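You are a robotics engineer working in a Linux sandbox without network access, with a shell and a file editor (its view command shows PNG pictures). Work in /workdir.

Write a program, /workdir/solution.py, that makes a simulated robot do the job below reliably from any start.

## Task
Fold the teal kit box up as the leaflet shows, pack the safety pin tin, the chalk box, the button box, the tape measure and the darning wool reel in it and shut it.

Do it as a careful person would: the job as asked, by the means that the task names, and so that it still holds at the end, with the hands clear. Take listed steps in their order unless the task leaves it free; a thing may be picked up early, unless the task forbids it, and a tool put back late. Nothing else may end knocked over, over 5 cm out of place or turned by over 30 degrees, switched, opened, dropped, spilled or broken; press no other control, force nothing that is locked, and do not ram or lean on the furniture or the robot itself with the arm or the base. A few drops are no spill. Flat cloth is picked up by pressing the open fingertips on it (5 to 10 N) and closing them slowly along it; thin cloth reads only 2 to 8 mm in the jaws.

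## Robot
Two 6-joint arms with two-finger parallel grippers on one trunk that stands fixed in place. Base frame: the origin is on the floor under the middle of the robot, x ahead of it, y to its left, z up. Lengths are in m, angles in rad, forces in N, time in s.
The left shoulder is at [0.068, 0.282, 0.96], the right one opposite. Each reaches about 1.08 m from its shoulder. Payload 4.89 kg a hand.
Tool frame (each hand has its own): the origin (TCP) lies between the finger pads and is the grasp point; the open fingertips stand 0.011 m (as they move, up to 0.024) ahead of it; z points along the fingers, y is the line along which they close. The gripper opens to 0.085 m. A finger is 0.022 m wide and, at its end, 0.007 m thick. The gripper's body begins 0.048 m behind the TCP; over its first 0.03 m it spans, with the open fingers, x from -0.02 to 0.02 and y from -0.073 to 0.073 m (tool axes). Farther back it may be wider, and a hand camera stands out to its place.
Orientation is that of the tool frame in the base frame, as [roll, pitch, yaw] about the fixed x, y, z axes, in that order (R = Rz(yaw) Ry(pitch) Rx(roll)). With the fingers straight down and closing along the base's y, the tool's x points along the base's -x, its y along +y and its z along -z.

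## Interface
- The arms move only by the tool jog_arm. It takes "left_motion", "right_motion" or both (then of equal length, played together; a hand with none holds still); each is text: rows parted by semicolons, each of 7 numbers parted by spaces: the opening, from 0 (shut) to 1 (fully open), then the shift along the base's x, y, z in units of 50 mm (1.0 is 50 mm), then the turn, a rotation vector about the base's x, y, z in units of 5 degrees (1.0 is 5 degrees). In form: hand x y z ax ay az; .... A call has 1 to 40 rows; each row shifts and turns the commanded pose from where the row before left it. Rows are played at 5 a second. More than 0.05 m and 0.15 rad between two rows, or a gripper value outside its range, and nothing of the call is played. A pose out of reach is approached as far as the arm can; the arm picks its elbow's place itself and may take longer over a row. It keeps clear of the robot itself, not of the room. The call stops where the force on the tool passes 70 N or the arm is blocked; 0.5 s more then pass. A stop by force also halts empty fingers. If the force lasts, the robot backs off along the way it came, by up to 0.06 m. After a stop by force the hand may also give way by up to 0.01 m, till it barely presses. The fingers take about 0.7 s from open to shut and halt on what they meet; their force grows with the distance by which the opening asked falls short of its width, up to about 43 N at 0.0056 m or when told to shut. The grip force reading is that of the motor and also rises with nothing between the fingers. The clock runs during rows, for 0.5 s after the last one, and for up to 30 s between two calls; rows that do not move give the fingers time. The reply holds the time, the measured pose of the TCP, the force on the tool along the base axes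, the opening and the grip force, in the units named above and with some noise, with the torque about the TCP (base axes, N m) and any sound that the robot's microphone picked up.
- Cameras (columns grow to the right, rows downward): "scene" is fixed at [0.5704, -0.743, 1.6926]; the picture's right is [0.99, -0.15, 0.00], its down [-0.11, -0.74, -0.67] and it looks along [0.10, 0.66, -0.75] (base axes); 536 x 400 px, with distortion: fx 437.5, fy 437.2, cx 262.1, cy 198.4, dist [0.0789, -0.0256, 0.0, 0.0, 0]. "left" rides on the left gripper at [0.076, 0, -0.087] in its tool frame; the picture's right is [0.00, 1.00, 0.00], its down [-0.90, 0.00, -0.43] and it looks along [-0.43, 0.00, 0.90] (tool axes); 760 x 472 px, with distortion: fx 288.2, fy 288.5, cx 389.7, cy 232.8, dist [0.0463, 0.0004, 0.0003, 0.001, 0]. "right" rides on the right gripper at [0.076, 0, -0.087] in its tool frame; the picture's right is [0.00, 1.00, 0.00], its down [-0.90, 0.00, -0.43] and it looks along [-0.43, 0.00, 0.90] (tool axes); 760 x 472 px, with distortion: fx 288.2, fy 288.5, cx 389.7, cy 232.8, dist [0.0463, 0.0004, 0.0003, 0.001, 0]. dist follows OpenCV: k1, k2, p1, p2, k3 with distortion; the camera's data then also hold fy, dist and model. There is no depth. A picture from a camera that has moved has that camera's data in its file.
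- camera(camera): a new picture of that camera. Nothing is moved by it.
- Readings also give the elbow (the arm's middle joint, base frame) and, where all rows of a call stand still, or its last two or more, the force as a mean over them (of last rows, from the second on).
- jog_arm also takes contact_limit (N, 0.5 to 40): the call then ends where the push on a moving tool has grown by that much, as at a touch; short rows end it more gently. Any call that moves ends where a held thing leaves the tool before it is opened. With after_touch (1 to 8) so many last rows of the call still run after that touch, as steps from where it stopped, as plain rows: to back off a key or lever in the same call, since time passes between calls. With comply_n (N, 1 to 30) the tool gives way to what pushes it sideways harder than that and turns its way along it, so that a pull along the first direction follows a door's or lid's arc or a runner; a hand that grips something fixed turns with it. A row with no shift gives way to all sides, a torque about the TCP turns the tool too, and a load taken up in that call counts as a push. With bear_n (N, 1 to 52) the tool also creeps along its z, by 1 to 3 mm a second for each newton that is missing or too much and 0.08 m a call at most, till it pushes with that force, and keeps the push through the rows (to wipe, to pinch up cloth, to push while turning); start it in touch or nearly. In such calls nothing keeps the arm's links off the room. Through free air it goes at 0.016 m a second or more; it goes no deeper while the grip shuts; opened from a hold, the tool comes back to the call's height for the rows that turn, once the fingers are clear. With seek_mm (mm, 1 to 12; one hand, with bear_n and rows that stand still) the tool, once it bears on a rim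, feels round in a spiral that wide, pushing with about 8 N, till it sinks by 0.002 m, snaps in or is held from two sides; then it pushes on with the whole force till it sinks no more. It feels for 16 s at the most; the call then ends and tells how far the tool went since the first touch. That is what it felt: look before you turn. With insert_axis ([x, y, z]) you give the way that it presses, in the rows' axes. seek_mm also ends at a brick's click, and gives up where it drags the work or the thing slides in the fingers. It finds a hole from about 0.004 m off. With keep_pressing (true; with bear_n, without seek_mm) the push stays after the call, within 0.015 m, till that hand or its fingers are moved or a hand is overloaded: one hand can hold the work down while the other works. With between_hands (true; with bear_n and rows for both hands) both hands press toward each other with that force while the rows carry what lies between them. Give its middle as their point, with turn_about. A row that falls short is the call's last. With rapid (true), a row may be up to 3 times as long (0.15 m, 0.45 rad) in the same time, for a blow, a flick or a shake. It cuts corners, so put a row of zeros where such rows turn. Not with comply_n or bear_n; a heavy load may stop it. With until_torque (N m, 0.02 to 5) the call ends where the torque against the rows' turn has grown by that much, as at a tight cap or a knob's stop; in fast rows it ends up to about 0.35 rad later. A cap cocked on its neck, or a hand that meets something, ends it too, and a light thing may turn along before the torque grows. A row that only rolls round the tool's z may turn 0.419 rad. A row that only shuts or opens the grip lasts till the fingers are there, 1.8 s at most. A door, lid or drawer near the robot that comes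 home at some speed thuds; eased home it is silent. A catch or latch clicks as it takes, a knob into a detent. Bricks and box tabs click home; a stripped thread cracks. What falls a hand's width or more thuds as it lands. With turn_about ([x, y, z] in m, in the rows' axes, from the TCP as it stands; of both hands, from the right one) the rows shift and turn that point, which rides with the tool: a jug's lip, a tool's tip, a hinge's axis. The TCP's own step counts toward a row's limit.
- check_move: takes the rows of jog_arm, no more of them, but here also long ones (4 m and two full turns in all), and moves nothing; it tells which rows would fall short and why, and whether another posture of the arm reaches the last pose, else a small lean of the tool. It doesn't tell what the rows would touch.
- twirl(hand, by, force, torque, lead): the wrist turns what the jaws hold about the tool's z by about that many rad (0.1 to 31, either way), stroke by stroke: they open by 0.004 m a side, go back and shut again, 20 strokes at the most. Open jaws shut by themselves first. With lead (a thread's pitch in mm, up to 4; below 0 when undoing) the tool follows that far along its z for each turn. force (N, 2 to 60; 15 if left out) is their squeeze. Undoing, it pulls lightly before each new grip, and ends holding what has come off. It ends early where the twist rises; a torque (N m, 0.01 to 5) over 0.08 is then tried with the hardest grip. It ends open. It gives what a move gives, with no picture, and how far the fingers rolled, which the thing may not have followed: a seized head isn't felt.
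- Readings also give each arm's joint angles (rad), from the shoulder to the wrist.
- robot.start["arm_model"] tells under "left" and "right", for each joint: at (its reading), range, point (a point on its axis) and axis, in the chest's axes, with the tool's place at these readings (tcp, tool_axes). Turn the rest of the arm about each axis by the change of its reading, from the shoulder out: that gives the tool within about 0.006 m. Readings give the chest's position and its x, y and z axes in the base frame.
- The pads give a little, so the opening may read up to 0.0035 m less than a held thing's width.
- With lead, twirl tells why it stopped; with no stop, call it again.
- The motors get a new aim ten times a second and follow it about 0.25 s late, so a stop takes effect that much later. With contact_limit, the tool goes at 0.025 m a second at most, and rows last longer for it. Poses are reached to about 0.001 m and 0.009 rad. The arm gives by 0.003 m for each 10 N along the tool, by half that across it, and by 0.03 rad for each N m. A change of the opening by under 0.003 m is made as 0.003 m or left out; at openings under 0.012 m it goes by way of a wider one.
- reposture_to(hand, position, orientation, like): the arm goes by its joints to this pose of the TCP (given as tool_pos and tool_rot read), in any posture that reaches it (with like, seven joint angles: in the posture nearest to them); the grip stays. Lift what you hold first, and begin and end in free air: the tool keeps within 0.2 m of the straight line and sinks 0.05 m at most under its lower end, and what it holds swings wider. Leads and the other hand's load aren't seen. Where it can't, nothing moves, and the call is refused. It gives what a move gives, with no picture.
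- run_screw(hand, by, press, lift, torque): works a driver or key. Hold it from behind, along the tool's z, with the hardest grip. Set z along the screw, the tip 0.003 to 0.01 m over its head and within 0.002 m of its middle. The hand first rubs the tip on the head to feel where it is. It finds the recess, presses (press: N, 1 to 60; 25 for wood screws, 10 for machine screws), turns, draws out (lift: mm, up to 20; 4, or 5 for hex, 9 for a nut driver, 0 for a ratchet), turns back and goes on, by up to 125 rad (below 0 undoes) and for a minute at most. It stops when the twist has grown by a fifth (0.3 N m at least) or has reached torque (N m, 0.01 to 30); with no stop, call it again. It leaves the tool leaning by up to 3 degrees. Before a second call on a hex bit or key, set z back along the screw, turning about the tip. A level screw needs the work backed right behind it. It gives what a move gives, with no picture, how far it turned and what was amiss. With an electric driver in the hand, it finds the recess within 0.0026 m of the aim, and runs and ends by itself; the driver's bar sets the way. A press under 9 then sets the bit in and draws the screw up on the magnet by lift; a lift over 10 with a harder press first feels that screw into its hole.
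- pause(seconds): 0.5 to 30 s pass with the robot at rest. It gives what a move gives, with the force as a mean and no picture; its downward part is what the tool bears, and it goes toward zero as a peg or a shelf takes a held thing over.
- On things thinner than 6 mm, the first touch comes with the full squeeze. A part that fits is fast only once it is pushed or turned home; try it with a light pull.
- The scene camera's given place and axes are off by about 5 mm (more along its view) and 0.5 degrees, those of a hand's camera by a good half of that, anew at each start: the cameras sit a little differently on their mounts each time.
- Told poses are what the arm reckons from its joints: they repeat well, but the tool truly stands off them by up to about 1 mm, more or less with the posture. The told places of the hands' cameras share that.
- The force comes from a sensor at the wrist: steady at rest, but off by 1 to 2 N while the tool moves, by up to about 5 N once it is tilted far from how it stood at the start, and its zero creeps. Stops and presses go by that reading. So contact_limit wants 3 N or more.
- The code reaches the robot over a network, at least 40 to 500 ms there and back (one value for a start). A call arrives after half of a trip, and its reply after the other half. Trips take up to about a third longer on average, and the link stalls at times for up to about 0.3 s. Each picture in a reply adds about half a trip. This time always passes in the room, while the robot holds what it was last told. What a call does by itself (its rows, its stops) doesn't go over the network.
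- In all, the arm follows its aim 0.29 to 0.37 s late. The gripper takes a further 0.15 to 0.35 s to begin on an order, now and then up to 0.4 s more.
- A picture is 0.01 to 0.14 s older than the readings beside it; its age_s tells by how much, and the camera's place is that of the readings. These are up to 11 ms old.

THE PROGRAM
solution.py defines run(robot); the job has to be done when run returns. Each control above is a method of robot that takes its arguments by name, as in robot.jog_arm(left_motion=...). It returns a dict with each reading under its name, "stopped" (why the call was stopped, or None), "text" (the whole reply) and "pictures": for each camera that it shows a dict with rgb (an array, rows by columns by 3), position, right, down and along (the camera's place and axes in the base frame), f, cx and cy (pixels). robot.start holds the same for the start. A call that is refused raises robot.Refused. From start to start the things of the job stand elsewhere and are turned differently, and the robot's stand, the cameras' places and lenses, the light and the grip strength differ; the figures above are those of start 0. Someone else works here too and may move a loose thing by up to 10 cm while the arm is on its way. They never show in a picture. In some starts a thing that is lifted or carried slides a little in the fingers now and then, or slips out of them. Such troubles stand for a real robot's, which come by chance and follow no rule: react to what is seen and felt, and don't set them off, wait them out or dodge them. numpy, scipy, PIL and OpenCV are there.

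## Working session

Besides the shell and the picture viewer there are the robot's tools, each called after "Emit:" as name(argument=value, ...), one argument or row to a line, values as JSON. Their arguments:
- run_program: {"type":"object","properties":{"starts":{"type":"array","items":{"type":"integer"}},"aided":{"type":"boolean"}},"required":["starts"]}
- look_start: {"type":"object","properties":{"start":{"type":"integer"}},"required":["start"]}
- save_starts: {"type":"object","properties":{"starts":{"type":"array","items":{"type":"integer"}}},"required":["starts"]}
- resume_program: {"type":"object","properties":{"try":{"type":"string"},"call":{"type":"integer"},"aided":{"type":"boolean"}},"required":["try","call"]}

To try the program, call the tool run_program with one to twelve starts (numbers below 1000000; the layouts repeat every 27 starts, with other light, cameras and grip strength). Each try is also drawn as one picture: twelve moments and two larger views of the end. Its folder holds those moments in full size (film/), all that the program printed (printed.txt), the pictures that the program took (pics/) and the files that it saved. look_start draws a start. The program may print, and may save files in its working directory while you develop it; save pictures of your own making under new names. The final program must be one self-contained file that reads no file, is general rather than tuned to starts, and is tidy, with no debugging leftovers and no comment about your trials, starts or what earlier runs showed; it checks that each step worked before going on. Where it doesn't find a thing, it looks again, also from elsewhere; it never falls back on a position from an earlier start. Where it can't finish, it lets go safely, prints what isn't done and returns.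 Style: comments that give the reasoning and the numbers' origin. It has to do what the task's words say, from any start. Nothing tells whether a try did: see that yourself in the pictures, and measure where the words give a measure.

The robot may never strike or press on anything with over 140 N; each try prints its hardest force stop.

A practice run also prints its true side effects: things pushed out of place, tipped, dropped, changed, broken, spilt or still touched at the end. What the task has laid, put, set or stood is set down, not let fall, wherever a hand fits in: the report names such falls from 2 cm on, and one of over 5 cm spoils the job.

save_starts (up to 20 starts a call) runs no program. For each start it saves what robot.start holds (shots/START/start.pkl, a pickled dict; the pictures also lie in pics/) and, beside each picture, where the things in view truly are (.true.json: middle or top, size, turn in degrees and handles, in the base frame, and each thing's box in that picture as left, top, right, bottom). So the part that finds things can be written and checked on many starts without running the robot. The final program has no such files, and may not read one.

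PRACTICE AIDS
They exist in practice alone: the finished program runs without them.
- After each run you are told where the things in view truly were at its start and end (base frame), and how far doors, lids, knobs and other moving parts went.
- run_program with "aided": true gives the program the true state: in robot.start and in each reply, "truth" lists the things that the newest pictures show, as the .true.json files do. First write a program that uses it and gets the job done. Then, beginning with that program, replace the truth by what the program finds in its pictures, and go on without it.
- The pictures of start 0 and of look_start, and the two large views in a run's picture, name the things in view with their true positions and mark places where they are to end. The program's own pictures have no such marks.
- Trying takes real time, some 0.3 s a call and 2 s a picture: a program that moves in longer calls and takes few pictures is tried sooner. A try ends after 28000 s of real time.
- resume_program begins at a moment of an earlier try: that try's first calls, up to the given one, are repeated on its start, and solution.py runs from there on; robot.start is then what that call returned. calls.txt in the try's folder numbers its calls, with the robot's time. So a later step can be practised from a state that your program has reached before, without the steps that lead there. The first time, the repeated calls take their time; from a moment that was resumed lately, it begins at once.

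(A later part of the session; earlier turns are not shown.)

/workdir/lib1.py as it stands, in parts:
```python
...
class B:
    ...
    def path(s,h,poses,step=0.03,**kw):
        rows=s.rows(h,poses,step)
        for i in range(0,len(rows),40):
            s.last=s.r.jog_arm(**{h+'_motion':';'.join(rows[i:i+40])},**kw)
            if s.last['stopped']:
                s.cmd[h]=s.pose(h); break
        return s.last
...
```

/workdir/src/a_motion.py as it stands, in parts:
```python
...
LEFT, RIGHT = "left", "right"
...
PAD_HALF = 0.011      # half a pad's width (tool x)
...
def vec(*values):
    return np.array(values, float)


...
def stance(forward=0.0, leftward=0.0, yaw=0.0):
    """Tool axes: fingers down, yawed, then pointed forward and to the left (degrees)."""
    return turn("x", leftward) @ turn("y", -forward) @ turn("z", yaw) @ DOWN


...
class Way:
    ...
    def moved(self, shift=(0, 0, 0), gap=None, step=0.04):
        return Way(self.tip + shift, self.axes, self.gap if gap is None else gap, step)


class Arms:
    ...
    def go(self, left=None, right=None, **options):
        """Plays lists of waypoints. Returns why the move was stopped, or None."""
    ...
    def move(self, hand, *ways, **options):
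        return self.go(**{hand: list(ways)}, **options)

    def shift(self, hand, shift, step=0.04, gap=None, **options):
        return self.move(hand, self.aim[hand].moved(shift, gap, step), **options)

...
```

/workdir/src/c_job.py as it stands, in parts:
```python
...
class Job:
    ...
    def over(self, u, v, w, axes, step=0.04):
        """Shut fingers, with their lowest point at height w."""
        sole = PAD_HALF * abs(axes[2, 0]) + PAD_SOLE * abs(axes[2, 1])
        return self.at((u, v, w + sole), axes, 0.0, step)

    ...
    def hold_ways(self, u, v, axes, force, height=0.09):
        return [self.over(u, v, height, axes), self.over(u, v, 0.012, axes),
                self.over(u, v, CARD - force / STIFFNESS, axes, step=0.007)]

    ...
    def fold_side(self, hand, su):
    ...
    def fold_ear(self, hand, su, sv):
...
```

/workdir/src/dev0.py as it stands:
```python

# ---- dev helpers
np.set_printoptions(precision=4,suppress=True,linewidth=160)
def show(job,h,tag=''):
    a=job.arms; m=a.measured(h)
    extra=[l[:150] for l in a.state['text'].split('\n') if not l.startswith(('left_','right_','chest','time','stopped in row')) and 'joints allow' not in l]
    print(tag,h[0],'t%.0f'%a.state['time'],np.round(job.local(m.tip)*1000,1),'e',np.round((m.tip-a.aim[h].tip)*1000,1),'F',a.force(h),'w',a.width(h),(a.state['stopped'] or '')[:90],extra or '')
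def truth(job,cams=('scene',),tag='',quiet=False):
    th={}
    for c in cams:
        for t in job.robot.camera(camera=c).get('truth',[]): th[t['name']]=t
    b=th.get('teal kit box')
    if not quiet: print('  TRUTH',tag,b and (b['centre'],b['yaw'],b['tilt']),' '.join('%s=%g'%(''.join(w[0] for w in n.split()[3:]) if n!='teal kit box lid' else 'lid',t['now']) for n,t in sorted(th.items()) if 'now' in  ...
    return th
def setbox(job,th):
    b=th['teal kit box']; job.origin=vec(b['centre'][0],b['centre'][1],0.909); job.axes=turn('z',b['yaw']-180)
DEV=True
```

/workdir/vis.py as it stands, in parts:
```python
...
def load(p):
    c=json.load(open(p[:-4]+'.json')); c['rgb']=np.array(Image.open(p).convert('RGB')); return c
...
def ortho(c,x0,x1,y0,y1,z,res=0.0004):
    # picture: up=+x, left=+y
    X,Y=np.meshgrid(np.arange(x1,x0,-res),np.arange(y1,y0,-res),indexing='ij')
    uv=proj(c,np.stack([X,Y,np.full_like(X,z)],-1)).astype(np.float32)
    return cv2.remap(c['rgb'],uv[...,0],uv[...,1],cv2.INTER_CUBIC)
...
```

```bash
cd /workdir && ls -la . src runs && cat mk.sh
```

```text
.:
total 80
drwxr-xr-x  9 agent agent  4096 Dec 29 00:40 .
drwxr-xr-x 22 root  root   4096 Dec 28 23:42 ..
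drwxr-xr-x  2 agent agent  4096 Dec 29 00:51 __pycache__
-rw-r--r--  1 agent agent  2168 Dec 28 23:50 kin.py
-rw-r--r--  1 agent agent   907 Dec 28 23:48 lib0.py
-rw-r--r--  1 agent agent  3560 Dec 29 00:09 lib1.py
-rwxr-xr-x  1 agent agent   197 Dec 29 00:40 mk.sh
drwxr-xr-x  2 agent agent  4096 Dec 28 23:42 pics
drwxr-xr-x 20 agent agent  4096 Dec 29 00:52 runs
drwxr-xr-x 29 agent agent  4096 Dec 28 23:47 shots
-rw-r--r--  1 agent agent 12292 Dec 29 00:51 solution.py
drwxr-xr-x  2 agent agent  4096 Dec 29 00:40 src
drwxr-xr-x  3 agent agent  4096 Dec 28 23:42 start0
-rw-r--r--  1 agent agent   821 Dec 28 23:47 t_rng.py
drwxr-xr-x  2 agent agent  4096 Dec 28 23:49 v
-rw-r--r--  1 agent agent  1117 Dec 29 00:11 vis.py

runs:
total 80
drwxr-xr-x 20 agent agent 4096 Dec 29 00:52 .
drwxr-xr-x  9 agent agent 4096 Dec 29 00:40 ..
drwxr-xr-x  4 agent agent 4096 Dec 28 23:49 003_start0
drwxr-xr-x  4 agent agent 4096 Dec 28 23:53 004_start0
drwxr-xr-x  4 agent agent 4096 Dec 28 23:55 005_start0
drwxr-xr-x  4 agent agent 4096 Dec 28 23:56 006_start0
drwxr-xr-x  4 agent agent 4096 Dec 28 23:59 007_start0
drwxr-xr-x  4 agent agent 4096 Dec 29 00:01 008_start0
drwxr-xr-x  4 agent agent 4096 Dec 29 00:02 009_start0
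drwxr-xr-x  4 agent agent 4096 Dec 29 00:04 010_start0
drwxr-xr-x  4 agent agent 4096 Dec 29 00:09 011_start0
drwxr-xr-x  4 agent agent 4096 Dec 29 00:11 012_start0
drwxr-xr-x  4 agent agent 4096 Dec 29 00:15 013_start0
drwxr-xr-x  4 agent agent 4096 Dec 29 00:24 014_start0
drwxr-xr-x  4 agent agent 4096 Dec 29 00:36 015_start0
drwxr-xr-x  4 agent agent 4096 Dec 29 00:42 016_start0
drwxr-xr-x  4 agent agent 4096 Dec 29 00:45 017_start0
drwxr-xr-x  4 agent agent 4096 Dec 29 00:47 018_start0
drwxr-xr-x  4 agent agent 4096 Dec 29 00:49 019_start0
drwxr-xr-x  4 agent agent 4096 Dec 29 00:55 020_start0

src:
total 32
drwxr-xr-x 2 agent agent 4096 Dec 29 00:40 .
drwxr-xr-x 9 agent agent 4096 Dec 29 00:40 ..
-rw-r--r-- 1 agent agent 5160 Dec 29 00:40 a_motion.py
-rw-r--r-- 1 agent agent 5763 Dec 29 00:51 c_job.py
-rw-r--r-- 1 agent agent  317 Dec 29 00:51 dev.py
-rw-r--r-- 1 agent agent 1052 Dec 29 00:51 dev0.py
#!/bin/bash
# usage: mk.sh [devfile]
cd /workdir
if [ -n "$1" ]; then cat src/[a-c]_*.py src/dev0.py "$1" > solution.py; else cat src/[a-d]_*.py > solution.py; fi
python3 -m py_compile solution.py
```

```bash
cd /workdir && cat src/a_motion.py src/c_job.py src/dev0.py src/dev.py
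```

```text
import numpy as np
import cv2
from scipy.optimize import least_squares
from scipy.spatial.transform import Rotation

LEFT, RIGHT = "left", "right"
HANDS = (LEFT, RIGHT)

# ---------------------------------------------------------------- the gripper
FULL_GAP = 0.085      # widest opening
PAD_HALF = 0.011      # half a pad's width (tool x)
PAD_THICK = 0.0065    # a pad's thickness (tool y)
PAD_SOLE = 0.004      # flat part of a pad's end; its back edge is bevelled
STIFFNESS = 2400.0    # N/m by which the arm gives when it is aimed into a thing
DOWN = np.diag([-1.0, 1.0, -1.0])   # fingers down, camera on the robot's side


class Failed(Exception):
    """A step that could not be done."""


def vec(*values):
    return np.array(values, float)


def turn(axis, degrees):
    return Rotation.from_euler(axis, degrees, degrees=True).as_matrix()


def stance(forward=0.0, leftward=0.0, yaw=0.0):
    """Tool axes: fingers down, yawed, then pointed forward and to the left (degrees)."""
    return turn("x", leftward) @ turn("y", -forward) @ turn("z", yaw) @ DOWN


def tip_ahead(gap):
    """How far the fingertips stand ahead of the TCP: they ride on links 57 mm long."""
    return 0.023 - 0.0571 + np.sqrt(0.0571 ** 2 - (gap / 2 - 0.0063) ** 2) + 0.0003


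class Way:
    """A waypoint: the middle between the fingertips, the tool's axes, the jaws' gap, and
    the longest step (m per row of 0.2 s) on the way there."""

    def __init__(self, tip, axes, gap=0.0, step=0.04):
        self.tip, self.axes, self.gap, self.step = np.array(tip, float), axes, gap, step

    @property
    def tcp(self):
        return self.tip - self.axes[:, 2] * tip_ahead(self.gap)

    def moved(self, shift=(0, 0, 0), gap=None, step=0.04):
        return Way(self.tip + shift, self.axes, self.gap if gap is None else gap, step)


class Arms:
    """Moves both hands through waypoints and keeps track of the commanded poses."""

    def __init__(self, robot):
        self.robot = robot
        self.state = robot.start if "left_tool_pos" in robot.start else robot.pause(seconds=0.5)
        self.aim = {h: self.measured(h, self.width(h)) for h in HANDS}

    def width(self, hand):
        return min(self.state[hand + "_width"], FULL_GAP)

    def force(self, hand):
        return np.array(self.state[hand + "_contact_force"])

    def measured(self, hand, gap=None):
        gap = self.aim[hand].gap if gap is None else gap
        axes = Rotation.from_euler("xyz", self.state[hand + "_tool_rot"]).as_matrix()
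        return Way(self.state[hand + "_tool_pos"] + axes[:, 2] * tip_ahead(gap), axes, gap)

    def _steps(self, hand, ways):
        """The waypoints cut into steps that one row may take."""
        last, steps = self.aim[hand], []
        for way in ways:
            spin = Rotation.from_matrix(way.axes @ last.axes.T).as_rotvec()
            count = int(np.ceil(max(np.linalg.norm(way.tip - last.tip) / way.step,
                                    np.linalg.norm(way.tcp - last.tcp) / 0.045,
                                    abs(way.gap - last.gap) / way.step / 2,
                                    np.linalg.norm(spin) / 0.14, 1) - 1e-6))
            for part in np.arange(1, count + 1) / count:
                steps.append(Way(last.tip + part * (way.tip - last.tip),
                                 Rotation.from_rotvec(part * spin).as_matrix() @ last.axes,
                                 last.gap + part * (way.gap - last.gap)))
            last = way
        return steps

    def _rows(self, hand, steps):
        last, rows = self.aim[hand], []
        for way in steps:
            spin = Rotation.from_matrix(way.axes @ last.axes.T).as_rotvec(degrees=True)
            row = [np.clip(way.gap / FULL_GAP, 0, 1), *((way.tcp - last.tcp) / 0.05), *(spin / 5)]
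            rows.append(" ".join("%.5f" % value for value in row))
            last = way
        return ";".join(rows)

    def go(self, left=None, right=None, **options):
        """Plays lists of waypoints. Returns why the move was stopped, or None."""
        plans = {h: self._steps(h, ways) for h, ways in ((LEFT, left), (RIGHT, right)) if ways}
        length = max(len(steps) for steps in plans.values())
        for steps in plans.values():
            steps += [steps[-1]] * (length - len(steps))
        for first in range(0, length, 40):
            parts = {h: steps[first:first + 40] for h, steps in plans.items()}
            motions = {h + "_motion": self._rows(h, steps) for h, steps in parts.items()}
            self.state = self.robot.jog_arm(**motions, **options)
            stopped = self.state["stopped"]
            for hand, steps in parts.items():
                self.aim[hand] = self.measured(hand, steps[-1].gap) if stopped else steps[-1]
            if stopped:
                return stopped
        return None

    def move(self, hand, *ways, **options):
        return self.go(**{hand: list(ways)}, **options)

    def shift(self, hand, shift, step=0.04, gap=None, **options):
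        return self.move(hand, self.aim[hand].moved(shift, gap, step), **options)

    def wait(self, seconds):
        self.state = self.robot.pause(seconds=seconds)


# ---------------------------------------------------------------- the box
CARD = 0.003
HALF = 0.086
SIDE = 0.054
EAR_HINGE = 0.0835
U, V, W = np.eye(3)
SET_TIME = 3.0


def swing(out, degrees):
    """Direction of a panel that lay flat along `out`, and its inward normal."""
    c, s = np.cos(np.radians(degrees)), np.sin(np.radians(degrees))
    return c * out + s * W, -s * out + c * W


class Job:
    def __init__(self, robot):
        self.robot = robot
        self.arms = Arms(robot)
        self.origin, self.axes = np.zeros(3), np.eye(3)

    def local(self, point):
        return self.axes.T @ (point - self.origin)

    def at(self, tip, axes, gap=0.0, step=0.04):
        return Way(self.origin + self.axes @ np.array(tip, float), self.axes @ axes, gap, step)

    def over(self, u, v, w, axes, step=0.04):
        """Shut fingers, with their lowest point at height w."""
        sole = PAD_HALF * abs(axes[2, 0]) + PAD_SOLE * abs(axes[2, 1])
        return self.at((u, v, w + sole), axes, 0.0, step)

    def pad(self, point, axes, toward, gap, step=0.04):
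        """The lower rim of the gripping face of the finger on the `toward` side at a point."""
        across = axes[:, 1] * np.sign(axes[:, 1] @ toward)
        return self.at(point - across * gap / 2 + PAD_HALF * abs(axes[2, 0]) * W, axes, gap, step)

    def hold_ways(self, u, v, axes, force, height=0.09):
        return [self.over(u, v, height, axes), self.over(u, v, 0.012, axes),
                self.over(u, v, CARD - force / STIFFNESS, axes, step=0.007)]

    def lift_edge(self, hand, hinge, out, length, axes, gap, push, angle, floor=-0.001):
        arms = self.arms
        edge = hinge + length * out
        arms.move(hand, self.pad(edge + 0.007 * out + 0.012 * W, axes, out, gap),
                  self.pad(edge + 0.007 * out + floor * W, axes, out, gap, 0.007))
        zero = arms.force(hand)
        depth = 0.004
        for _ in range(3):
            arms.move(hand, self.pad(edge - depth * out + floor * W, axes, out, gap, 0.004))
            felt = (arms.force(hand) - zero) @ (self.axes @ out)
            show(self, hand, 'push %.1f' % felt)
            if felt > 0.8 * push:
                break
            depth += min((push - felt) / 3000, 0.004)
        ways = []
        for degrees in np.arange(5, angle + 1, 5):
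            along, inward = swing(out, degrees)
            ways.append(self.pad(hinge + (length - depth) * along + CARD / 2 * (W - inward) + floor * W,
                                 axes, out, gap, 0.006))
        arms.move(hand, *ways)
        show(self, hand, 'lifted')

    def bend(self, hand, hinge, out, length, axes, gap, first, last, under=0.011):
        lean = (axes[:, 2] @ out) / axes[2, 2]

        def way(degrees, step=0.007):
            along, inward = swing(out, degrees)
            face = hinge + CARD / 2 * (W - inward)
            if degrees < 90:
                point = face + (length - 0.003) * along - under * (W + lean * out)
                point[2] = max(point[2], 0.001)
            else:
                point = face + (length - under) * along
            return self.pad(point, axes, out, gap, step)

        start = way(first)
        clear = self.axes @ (0.012 * out)
        now = self.arms.aim[hand]
        away = (start.tip + clear - now.tip) * vec(1, 1, 0)
        self.arms.move(hand, now.moved(away, step=0.012), start.moved(clear, step=0.015),
                       *[way(d) for d in np.linspace(first, last, int((last - first) / 8) + 1)])
        show(self, hand, 'bent')
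        self.arms.wait(SET_TIME)
        if DEV: truth(self,(hand,))
        back = [way(d, 0.016) for d in np.linspace(last, 90, 5)[1:]]
        self.arms.move(hand, *back, back[-1].moved(self.axes @ (0.02 * out + 0.01 * W), step=0.015),
                       back[-1].moved(self.axes @ (0.02 * out + 0.05 * W)))

    def fold_side(self, hand, su):
        sv = 1 if hand == LEFT else -1
        other = RIGHT if hand == LEFT else LEFT
        out, hinge = su * U, vec(su * HALF, sv * 0.04, 0)
        axes = turn("x", -10 * sv) @ stance(-4 * su, 0, -90 * sv)
        start = self.pad(hinge + (SIDE + 0.007) * out + 0.04 * W, axes, out, FULL_GAP)
        self.arms.go(**{hand: [start.moved(0.05 * W), start],
                        other: self.hold_ways(0, -0.05 * sv, stance(0, 30 * sv), 42)})
        self.lift_edge(hand, hinge, out, SIDE, axes, FULL_GAP, 14, 40, -0.001 if su > 0 else -0.004)
        self.bend(hand, hinge, out, SIDE, axes, FULL_GAP, 17, 130)

    def fold_ear(self, hand, su, sv):
        out, on = su * U, sv * V
        corner = vec(su * HALF, sv * EAR_HINGE, 0.030)
        axes = stance(0, -12 * sv, -90 * sv)

        def way(inward, beyond, gap, up=0.0, step=0.012):
            return self.at(corner - inward * out + beyond * on + up * W, axes, gap, step)

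        wide, tight = 0.062, 0.0235
        self.arms.move(hand, way(-0.05, 0.036, 0, 0.06, 0.04), way(-0.05, 0.036, 0, 0, 0.02),
                       way(-0.01, 0.036, 0), way(0.004, 0.028, 0), way(0.010, 0.018, 0),
                       way(0.010, 0.018, wide, step=0.03), way(0.010, 0.018, wide))
        show(self, hand, 'ear 90')
        if DEV: truth(self,(hand,))
        middle = tight / 2 - 0.003
        self.arms.move(hand, way(0.008, 0.0, wide, step=0.008), way(0.002, -0.016, wide, step=0.008),
                       way(middle - 0.006, -0.026, 0.042, step=0.005),
                       way(middle, -0.026, tight, step=0.005))
        self.arms.wait(SET_TIME)
        show(self, hand, 'ear pinch')
        if DEV: truth(self,(hand,))
        self.arms.move(hand, way(middle - 0.006, -0.026, 0.05, step=0.01), way(middle - 0.006, -0.026, 0.05),
                       way(middle - 0.006, -0.026, 0.05, 0.07, 0.02))

# ---- dev helpers
np.set_printoptions(precision=4,suppress=True,linewidth=160)
def show(job,h,tag=''):
    a=job.arms; m=a.measured(h)
    extra=[l[:150] for l in a.state['text'].split('\n') if not l.startswith(('left_','right_','chest','time','stopped in row')) and 'joints allow' not in l]
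    print(tag,h[0],'t%.0f'%a.state['time'],np.round(job.local(m.tip)*1000,1),'e',np.round((m.tip-a.aim[h].tip)*1000,1),'F',a.force(h),'w',a.width(h),(a.state['stopped'] or '')[:90],extra or '')
def truth(job,cams=('scene',),tag='',quiet=False):
    th={}
    for c in cams:
        for t in job.robot.camera(camera=c).get('truth',[]): th[t['name']]=t
    b=th.get('teal kit box')
    if not quiet: print('  TRUTH',tag,b and (b['centre'],b['yaw'],b['tilt']),' '.join('%s=%g'%(''.join(w[0] for w in n.split()[3:]) if n!='teal kit box lid' else 'lid',t['now']) for n,t in sorted(th.items()) if 'now' in t))
    return th
def setbox(job,th):
    b=th['teal kit box']; job.origin=vec(b['centre'][0],b['centre'][1],0.909); job.axes=turn('z',b['yaw']-180)
DEV=True
def run(robot):
    j=Job(robot); a=j.arms
    setbox(j,truth(j))
    j.fold_side(LEFT,1); truth(j)
    a.shift(RIGHT,vec(0,-0.02,0.08))
    j.fold_side(RIGHT,-1); truth(j)
    a.shift(LEFT,vec(0,0,0.008))
    j.fold_ear(RIGHT,-1,-1); truth(j,('scene','right'))
    j.fold_ear(RIGHT,1,-1); truth(j,('scene','right'))
```

```bash
cd /workdir && cat runs/020_start0/printed.txt | cut -c1-260 && tail -8 runs/020_start0/calls.txt | cut -c1-200 && ls runs/020_start0 runs/020_start0/pics && sed -n '/^def run/,$p' runs/016_start0/solution.py && cat kin.py vis.py
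```

```text
  TRUTH  ([0.67, 0.03, 0.91], -180.0, 0) fw=-0 iw=0 lbe=0 lfe=0 llw=-0 ls=0 lid=-0 lf=0 wt=-0
push 6.5 l t14 [95.4 40.3  4.4] e [ 1.8 -0.2  0.6] F [6.5 0.9 1. ] w 0.085  
push 12.1 l t14 [95.1 40.6  4.4] e [4.  0.  0.6] F [12.1  0.3 -1. ] w 0.085  
lifted l t17 [83.6 40.7 35.9] e [2.6 0.2 1.2] F [9.  1.1 0.2] w 0.085  
bent l t23 [18.1 40.4 40.9] e [ 1.  -0.1  0.7] F [3.5 0.  1.2] w 0.085  
  TRUTH  ([0.669, 0.03, 0.91], -179.0, 0) bw=0 fw=0 lbe=0 lfe=0 ls=125.4 rbe=0 rs=0 wt=-0
  TRUTH  ([0.669, 0.03, 0.91], -179.0, 0) bw=0 fw=0 lbe=0 lfe=0 ls=70.7 lid=-0 rbe=0 rs=0
push 14.1 r t38 [-97.1 -40.4   1.3] e [-3.4  0.1  0.5] F [-14.4  -1.3   0.7] w 0.085  
lifted r t41 [-84.8 -40.4  35. ] e [-2.   0.1  1.7] F [-10.2   0.7   1.6] w 0.085  
bent r t47 [-17.3 -40.6  41. ] e [-0.2 -0.1  0.8] F [-3.7  2.4  1.5] w 0.085  
  TRUTH  ([0.671, 0.03, 0.91], -179.0, 0) bw=0 fw=0 lfe=0 ls=70.6 rbe=0 rfe=0 rs=126.6 wt=-0
  TRUTH  ([0.671, 0.03, 0.91], -179.0, 0) bw=0 fw=0 iw=0 lbe=0 lfe=0 ls=70.6 rbe=0 rfe=0 rs=71.4 wt=-0
ear 90 r t58 [ -75.1 -101.7   30.4] e [ 0.9 -0.2  0.4] F [0.1 0.  0. ] w 0.062  
  TRUTH  ([0.671, 0.03, 0.91], -179.0, 0) bw=0 fw=0 iw=0 lfe=0 ls=70.5 rbe=83.1 rfe=0 rlw=0 rs=80.2 wt=-0
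ear pinch r t65 [-76.7 -57.2  29.7] e [ 0.5  0.3 -0.3] F [-0.7 -0.2 -1.5] w 0.0242  
  TRUTH  ([0.671, 0.03, 0.91], -179.0, 0) bw=0 fw=0 iw=0 lfe=0 ls=70.5 rbe=151 rfe=0 rlw=0 rs=87.7 wt=-0
  TRUTH  ([0.671, 0.03, 0.91], -179.0, 0) bw=0 fw=0 iw=0 lbe=0 lfe=0 ls=70.5 rbe=86.3 rfe=0 rs=65.1 wt=-0
ear 90 r t72 [  76.4 -101.6   30.1] e [ 0.4 -0.1  0.1] F [-0.2 -0.3 -0.4] w 0.062  
  TRUTH  ([0.671, 0.03, 0.91], -179.0, 0) bw=0 fw=0 iw=0 lbe=82.5 lfe=0 llw=0 ls=78.5 rfe=0 rs=65.1 wt=-0
ear pinch r t80 [ 78.3 -57.7  30.5] e [ 1.  -0.2  0.5] F [ 1.4  0.5 -0.8] w 0.0222  
  TRUTH  ([0.671, 0.03, 0.91], -179.0, 0) bw=0 fw=0 iw=0 lbe=151.2 lfe=0 ls=89.7 rbe=86.3 rfe=0 rs=65.1 wt=-0
  TRUTH  ([0.671, 0.03, 0.91], -179.0, 0) bw=-0 fw=0 iw=0 lbe=87.5 lfe=0 ls=67.5 rbe=86.2 rfe=0 rs=65.1 wt=-0
33 72.5 s jog_arm
34 72.5 s camera
35 76.4 s jog_arm
36 79.9 s pause
37 80.0 s camera
38 82.1 s jog_arm
39 82.2 s camera
40 82.3 s camera
runs/020_start0:
calls.txt
film
film.png
pics
printed.txt
solution.py

runs/020_start0/pics:
004_scene.json
004_scene.png
014_left.json
014_left.png
017_scene.json
017_scene.png
028_right.json
028_right.png
031_scene.json
031_scene.png
035_right.json
035_right.png
039_right.json
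039_right.png
041_scene.json
041_scene.png
042_right.json
042_right.png
045_right.json
045_right.png
049_right.json
049_right.png
051_scene.json
051_scene.png
052_right.json
052_right.png
def run(robot):
    j=Job(robot); a=j.arms
    setbox(j,{t['name']:t for t in robot.start['truth']})
    S=stance(15)
    lu,lv,ru,rv_=0.081+0.018,0.172,0.127+0.018,-0.225
    a.go([j.over(lu,lv,0.03,S),j.over(lu,lv,-0.001,S,step=0.01)],[j.over(ru,rv_,0.03,S),j.over(ru,rv_,-0.001,S,step=0.01)]); show(j,LEFT); show(j,RIGHT)
    d=0.045+0.018-0.011
    a.go([j.over(lu,lv,0.0005,S),j.over(lu-d,lv,0.0005,S,step=0.008),j.over(lu-d,lv,0.0005,S),j.over(lu-d+0.01,lv,0.04,S)],[j.over(ru,rv_,0.0005,S),j.over(ru-d,rv_,0.0005,S,step=0.008),j.over(ru-d,rv_,0.0005,S),j.over(ru-d+0.01,rv_,0.04,S)])
    setbox(j,truth(j))
    H=stance(0,30,0); K=stance(0,-20,0)
    a.go([j.over(0.157,0.05,0.03,K),j.over(0.157,0.05,-0.001,K,step=0.01)],[j.over(0.01,-0.045,0.03,H),j.press(RIGHT,0.01,-0.045,H,32)]); show(j,LEFT); show(j,RIGHT)
    hinge=vec(HALF,0.05,0)
    a.move(LEFT,j.over(0.157,0.05,0.0003,K),*j.edge_arc(hinge,U,SIDE,K,[0],13)); show(j,LEFT)
    for an in [[5,10],[15,20],[25,30,35,40],[45,50,55,60]]:
        a.move(LEFT,*j.edge_arc(hinge,U,SIDE,K,an,13,step=0.005)); show(j,LEFT,an[-1]); truth(j,('left',))
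import numpy as np, pickle
from scipy.spatial.transform import Rotation as Rot
def rv(v):
    v=np.asarray(v,float); a=np.linalg.norm(v)
    if a<1e-12: return np.eye(3)
    k=v/a; K=np.array([[0,-k[2],k[1]],[k[2],0,-k[0]],[-k[1],k[0],0]])
    return np.eye(3)+np.sin(a)*K+(1-np.cos(a))*K@K
S=pickle.load(open('/workdir/shots/0/start.pkl','rb'))
IDX=[0,1,3,4,5,6]
class Arm:
    def __init__(s,h,st=S):
        m=st['arm_model'][h]; c=np.array(st['chest position'])
        s.q0=np.array(m['at'])[IDX]; s.rng=np.array(m['range'])[IDX]
        s.pt=np.array(m['point'])[IDX]+c; s.ax=np.array(m['axis'])[IDX]; s.ax/=np.linalg.norm(s.ax,axis=1)[:,None]
        s.tcp=np.array(m['tcp'])+c; s.R=np.array(m['tool_axes']).T
    def fk(s,q):
        R=np.eye(3); t=np.zeros(3); P=[];A=[]
        for i in range(6):
            P.append(R@s.pt[i]+t); A.append(R@s.ax[i])
            r=rv(s.ax[i]*(q[i]-s.q0[i])); t=t+R@(s.pt[i]-r@s.pt[i]); R=R@r
        return R@s.tcp+t,R@s.R,np.array(P),np.array(A)
    def ik(s,p,R,q=None,it=60):
        q=s.q0.copy() if q is None else q.copy()
        for k in range(it):
            pp,RR,P,A=s.fk(q)
            e=np.r_[p-pp,0.3*Rot.from_matrix(R@RR.T).as_rotvec()]
            if np.linalg.norm(e)<1e-4: break
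            J=np.r_[np.cross(A,pp-P).T,0.3*A.T]
            dq=J.T@np.linalg.solve(J@J.T+1e-4*np.eye(6),e)
            dq*=min(1,0.3/np.abs(dq).max())
            q=np.clip(q+dq,s.rng[:,0],s.rng[:,1])
        return q,np.linalg.norm(e)
DOWN=np.array([[-1,0,0],[0,1,0],[0,0,-1.]])
if __name__=='__main__':
    for h in ['left','right']:
        a=Arm(h)
        for name,w in [('down',[0,0,0]),('fwd15',[0,-.26,0]),('fwd30',[0,-.52,0]),('fwd45',[0,-.78,0]),('back20',[0,.35,0]),('to-y30',[-.52,0,0]),('to+y30',[.52,0,0]),('to-y60',[-1.05,0,0]),('to+y60',[1.05,0,0])]:
            out=[]
            for y in [-0.45,-0.3,-0.15,0,0.15,0.3,0.45]:
                q=None; x=0.5
                while x<1.3:
                    qq,e=a.ik(np.array([x,y,0.935]),rv(w)@DOWN,q)
                    if e>1e-3 or qq[2]<0.2: break
                    q=qq; x+=0.01
                out.append(round(x-0.01,2))
            print(h,name,out)
import numpy as np, cv2, json
from PIL import Image
def load(p):
    c=json.load(open(p[:-4]+'.json')); c['rgb']=np.array(Image.open(p).convert('RGB')); return c
def proj(c,P):
    d=np.asarray(P,float)-np.array(c['position'])
    z=d@np.array(c['along']); x=d@np.array(c['right'])/z; y=d@np.array(c['down'])/z
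    k1,k2,p1,p2,k3=c['dist']; r2=x*x+y*y; g=1+k1*r2+k2*r2*r2+k3*r2**3
    return np.stack([c['cx']+c['f']*(x*g+2*p1*x*y+p2*(r2+2*x*x)), c['cy']+c['fy']*(y*g+p1*(r2+2*y*y)+2*p2*x*y)],-1)
def ortho(c,x0,x1,y0,y1,z,res=0.0004):
    # picture: up=+x, left=+y
    X,Y=np.meshgrid(np.arange(x1,x0,-res),np.arange(y1,y0,-res),indexing='ij')
    uv=proj(c,np.stack([X,Y,np.full_like(X,z)],-1)).astype(np.float32)
    return cv2.remap(c['rgb'],uv[...,0],uv[...,1],cv2.INTER_CUBIC)
def ray(c,u,v):
    K=np.array([[c['f'],0,c['cx']],[0,c['fy'],c['cy']],[0,0,1.]])
    x,y=cv2.undistortPoints(np.array([[[u,v]]],float),K,np.array(c['dist'],float))[0,0]
    return np.array(c['position']),np.array(c['along'])+x*np.array(c['right'])+y*np.array(c['down'])
def onz(c,u,v,z):
    o,d=ray(c,u,v); return o+d*(z-o[2])/d[2]
```

View /workdir/start0/pics/000_scene.png

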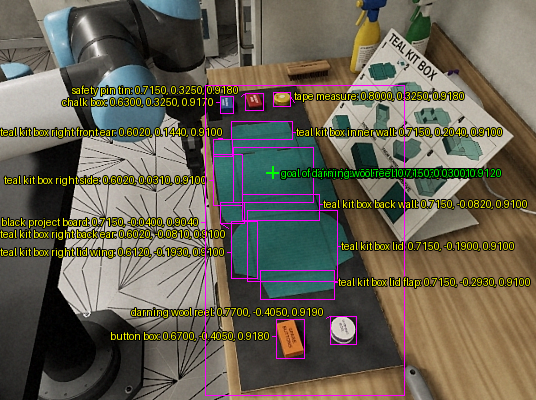

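View /workdir/runs/020_start0/film.png

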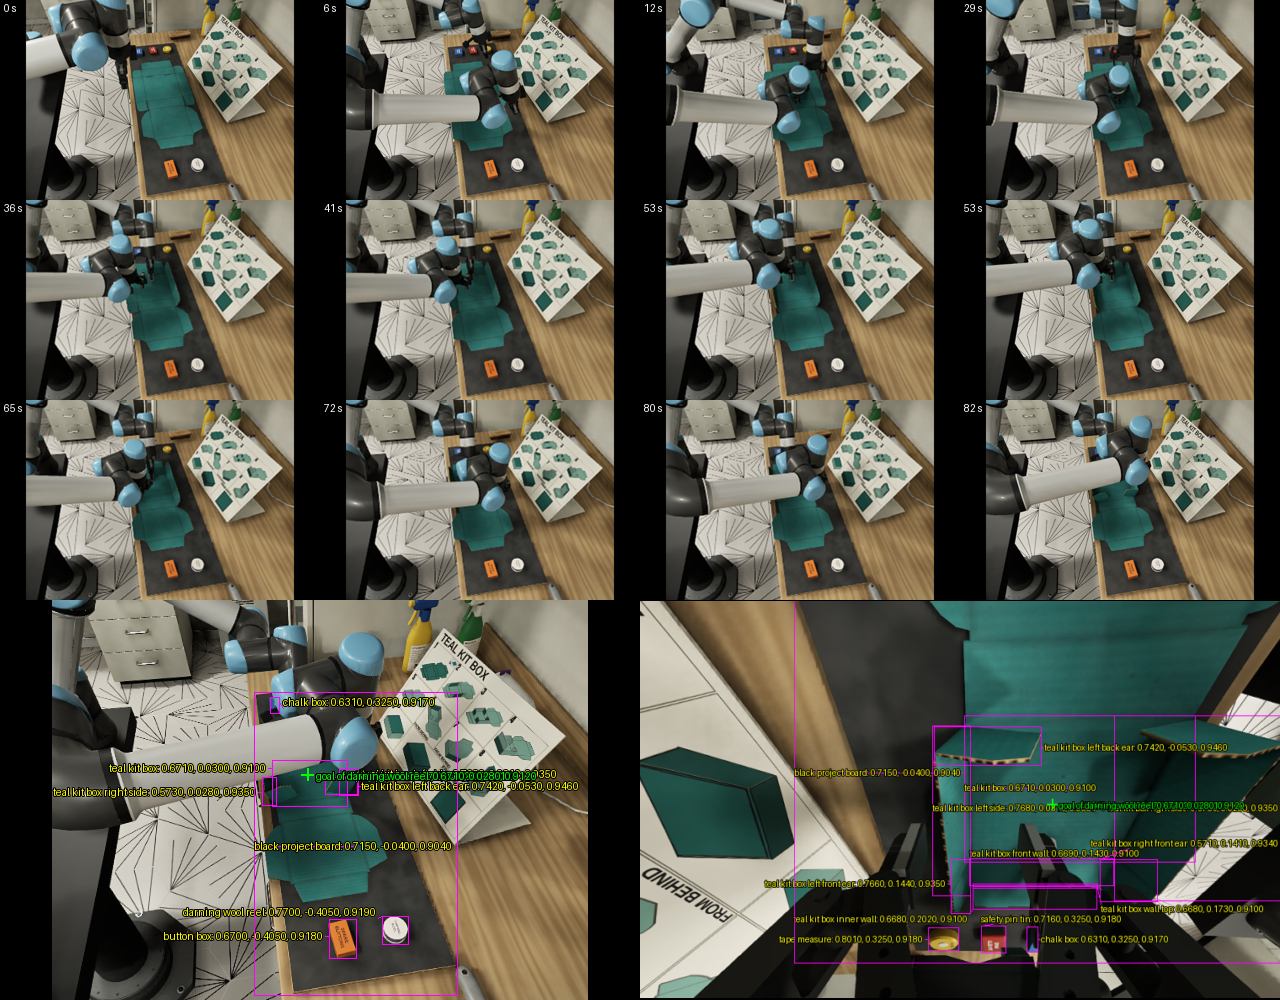

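```bash
cd /workdir && cat > /tmp/o.py <<'E'
import sys; sys.path.insert(0,'/workdir')
from vis import *
import glob
for p in sorted(glob.glob('runs/0*/pics/*left.png'))[:60]:
    c=json.load(open(p[:-4]+'.json')); print(p,np.round(c['position'],3),np.round(c['along'],2))
E
python3 /tmp/o.py | head -12; ls v
```

```text
runs/003_start0/pics/000_left.png [0.471 0.313 1.267] [ 0.43 -0.   -0.9 ]
runs/004_start0/pics/000_left.png [0.471 0.313 1.267] [ 0.43 -0.   -0.9 ]
runs/004_start0/pics/029_left.png [0.623 0.132 1.004] [ 0.43 -0.52 -0.74]
runs/006_start0/pics/000_left.png [0.471 0.313 1.267] [ 0.43 -0.   -0.9 ]
runs/012_start0/pics/000_left.png [0.471 0.313 1.267] [ 0.43 -0.   -0.9 ]
runs/016_start0/pics/000_left.png [0.471 0.313 1.267] [ 0.43 -0.   -0.9 ]
runs/016_start0/pics/009_left.png [0.739 0.117 1.02 ] [ 0.44 -0.3  -0.84]
runs/016_start0/pics/011_left.png [0.737 0.117 1.028] [ 0.44 -0.3  -0.84]
runs/016_start0/pics/013_left.png [0.728 0.116 1.044] [ 0.43 -0.31 -0.85]
runs/016_start0/pics/016_left.png [0.715 0.116 1.055] [ 0.43 -0.31 -0.85]
runs/017_start0/pics/010_left.png [0.747 0.117 1.013] [ 0.43 -0.31 -0.85]
runs/017_start0/pics/013_left.png [0.739 0.116 1.022] [ 0.43 -0.31 -0.85]
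a.png
m0.png
```

```bash
cd /workdir && cat > /tmp/o.py <<'E'
import sys; sys.path.insert(0,'/workdir')
from vis import *
c=load('runs/004_start0/pics/029_left.png'); d=load('runs/016_start0/pics/009_left.png')
a=ortho(c,.57,.86,0.05,.27,.912,.0005); b=ortho(load('runs/016_start0/pics/000_left.png'),.57,.86,0.05,.27,.912,.0005)
im=np.hstack([a,b]).astype(float); im=np.clip(im*1.6,0,255).astype(np.uint8)
Image.fromarray(im).save('v/a.png')
E
python3 /tmp/o.py
```

```text
(no output)
```

View /workdir/v/a.png

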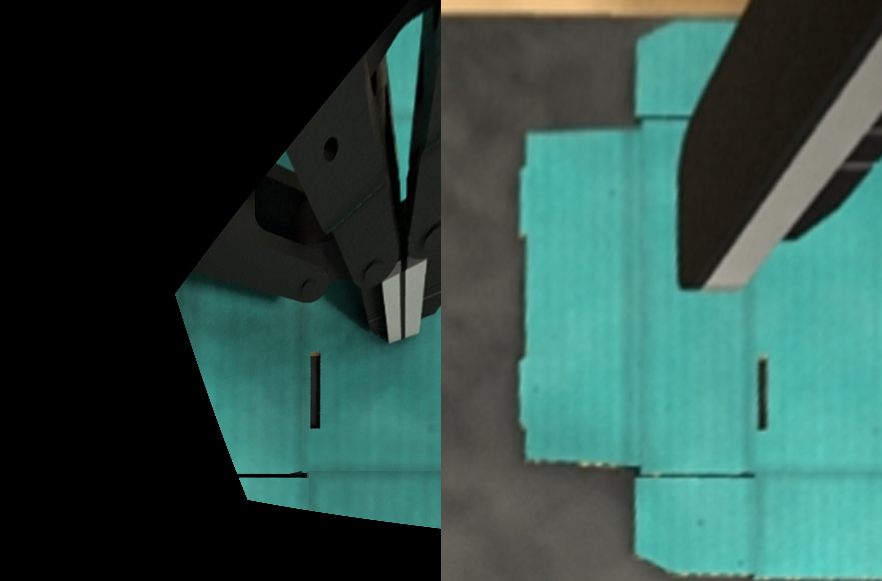

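```bash
cd /workdir
cat >> src/dev0.py <<'E'
import pickle, os
class Tape:
    """Records calls; replays the first n calls of an earlier try."""
    def __init__(s,robot,run=None,n=0):
        s.r=robot; s.Refused=robot.Refused; s.n=n; s.i=0
        if run:
            s.log=pickle.load(open('/workdir/runs/%s/log.pkl'%run,'rb'))[:n+1]
        else: s.log=[('start',{},robot.start)]
        s.start=s.log[0][2]
        global QUIET; QUIET=n>0
    def __getattr__(s,name):
        def f(**kw):
            global QUIET
            s.i+=1
            if s.i<=s.n:
                nm,k,rep=s.log[s.i]
                if nm!=name or k!=kw: _print('REPLAY MISMATCH at',s.i,nm,name)
                if s.i==s.n: QUIET=False
                return rep
            rep=getattr(s.r,name)(**kw); s.log.append((name,kw,rep)); return rep
        return f
    def mark(s,tag): print('== call',s.i,tag)
    def save(s): pickle.dump(s.log,open('log.pkl','wb'))
QUIET=False
_print=print
def print(*a,**k):
    if not QUIET: _print(*a,**k)
def run(robot):
    t=Tape(robot,*RESUME)
    try: dev(t)
    finally: t.mark('end'); t.save()
E
python3 - <<'E'
p='/workdir/src/c_job.py'; s=open(p).read()
s+='''
    def draw_near(self, distance=0.045):
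        axes = stance(15)
        grips = {LEFT: (0.081, 0.172), RIGHT: (0.127, -0.225)}
        down, pull = {}, {}
        for hand, (u, v) in grips.items():
            start, end = u + PAD_HALF + 0.007, u + PAD_HALF - distance
            down[hand] = [self.over(start, v, 0.03, axes), self.over(start, v, -0.001, axes, 0.01)]
            pull[hand] = [self.over(start, v, 0.0005, axes), self.over(end, v, 0.0005, axes, 0.008),
                          self.over(end, v, 0.0005, axes), self.over(end + 0.01, v, 0.04, axes)]
        self.arms.go(**down)
        self.arms.go(**pull)
'''
open(p,'w').write(s)
E
cat > src/dev.py <<'E'
RESUME=()
def dev(robot):
    print(os.path.exists('/workdir/kin.py'),os.getcwd())
    j=Job(robot); a=j.arms
    setbox(j,{t['name']:t for t in robot.start['truth']})
    j.draw_near()
    setbox(j,truth(j)); robot.mark('slid')
    j.fold_side(LEFT,1)
    a.shift(RIGHT,vec(0,-0.02,0.08))
    j.fold_side(RIGHT,-1); robot.mark('sides')
    a.shift(LEFT,vec(0,0,0.008))
    j.fold_ear(RIGHT,-1,-1)
    j.fold_ear(RIGHT,1,-1); robot.mark('back ears')
    H=stance(0,20)
    a.go([a.aim[LEFT].moved(vec(0,0.03,0.08)),a.aim[LEFT].moved(vec(0,0.1,0.1))],[a.aim[RIGHT].moved(gap=0),j.over(0,-0.05,0.1,H)])
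    a.move(RIGHT,*j.hold_ways(0,-0.03,H,15)); show(j,RIGHT,'hold')
    j.fold_ear(LEFT,1,1)
    j.fold_ear(LEFT,-1,1); truth(j,('scene','left'))
E
sed -i 's/        if DEV: truth(self,(hand,))$/        if DEV>1: truth(self,(hand,))/' src/c_job.py; ./mk.sh src/dev.py
```

```text
(no output)
```

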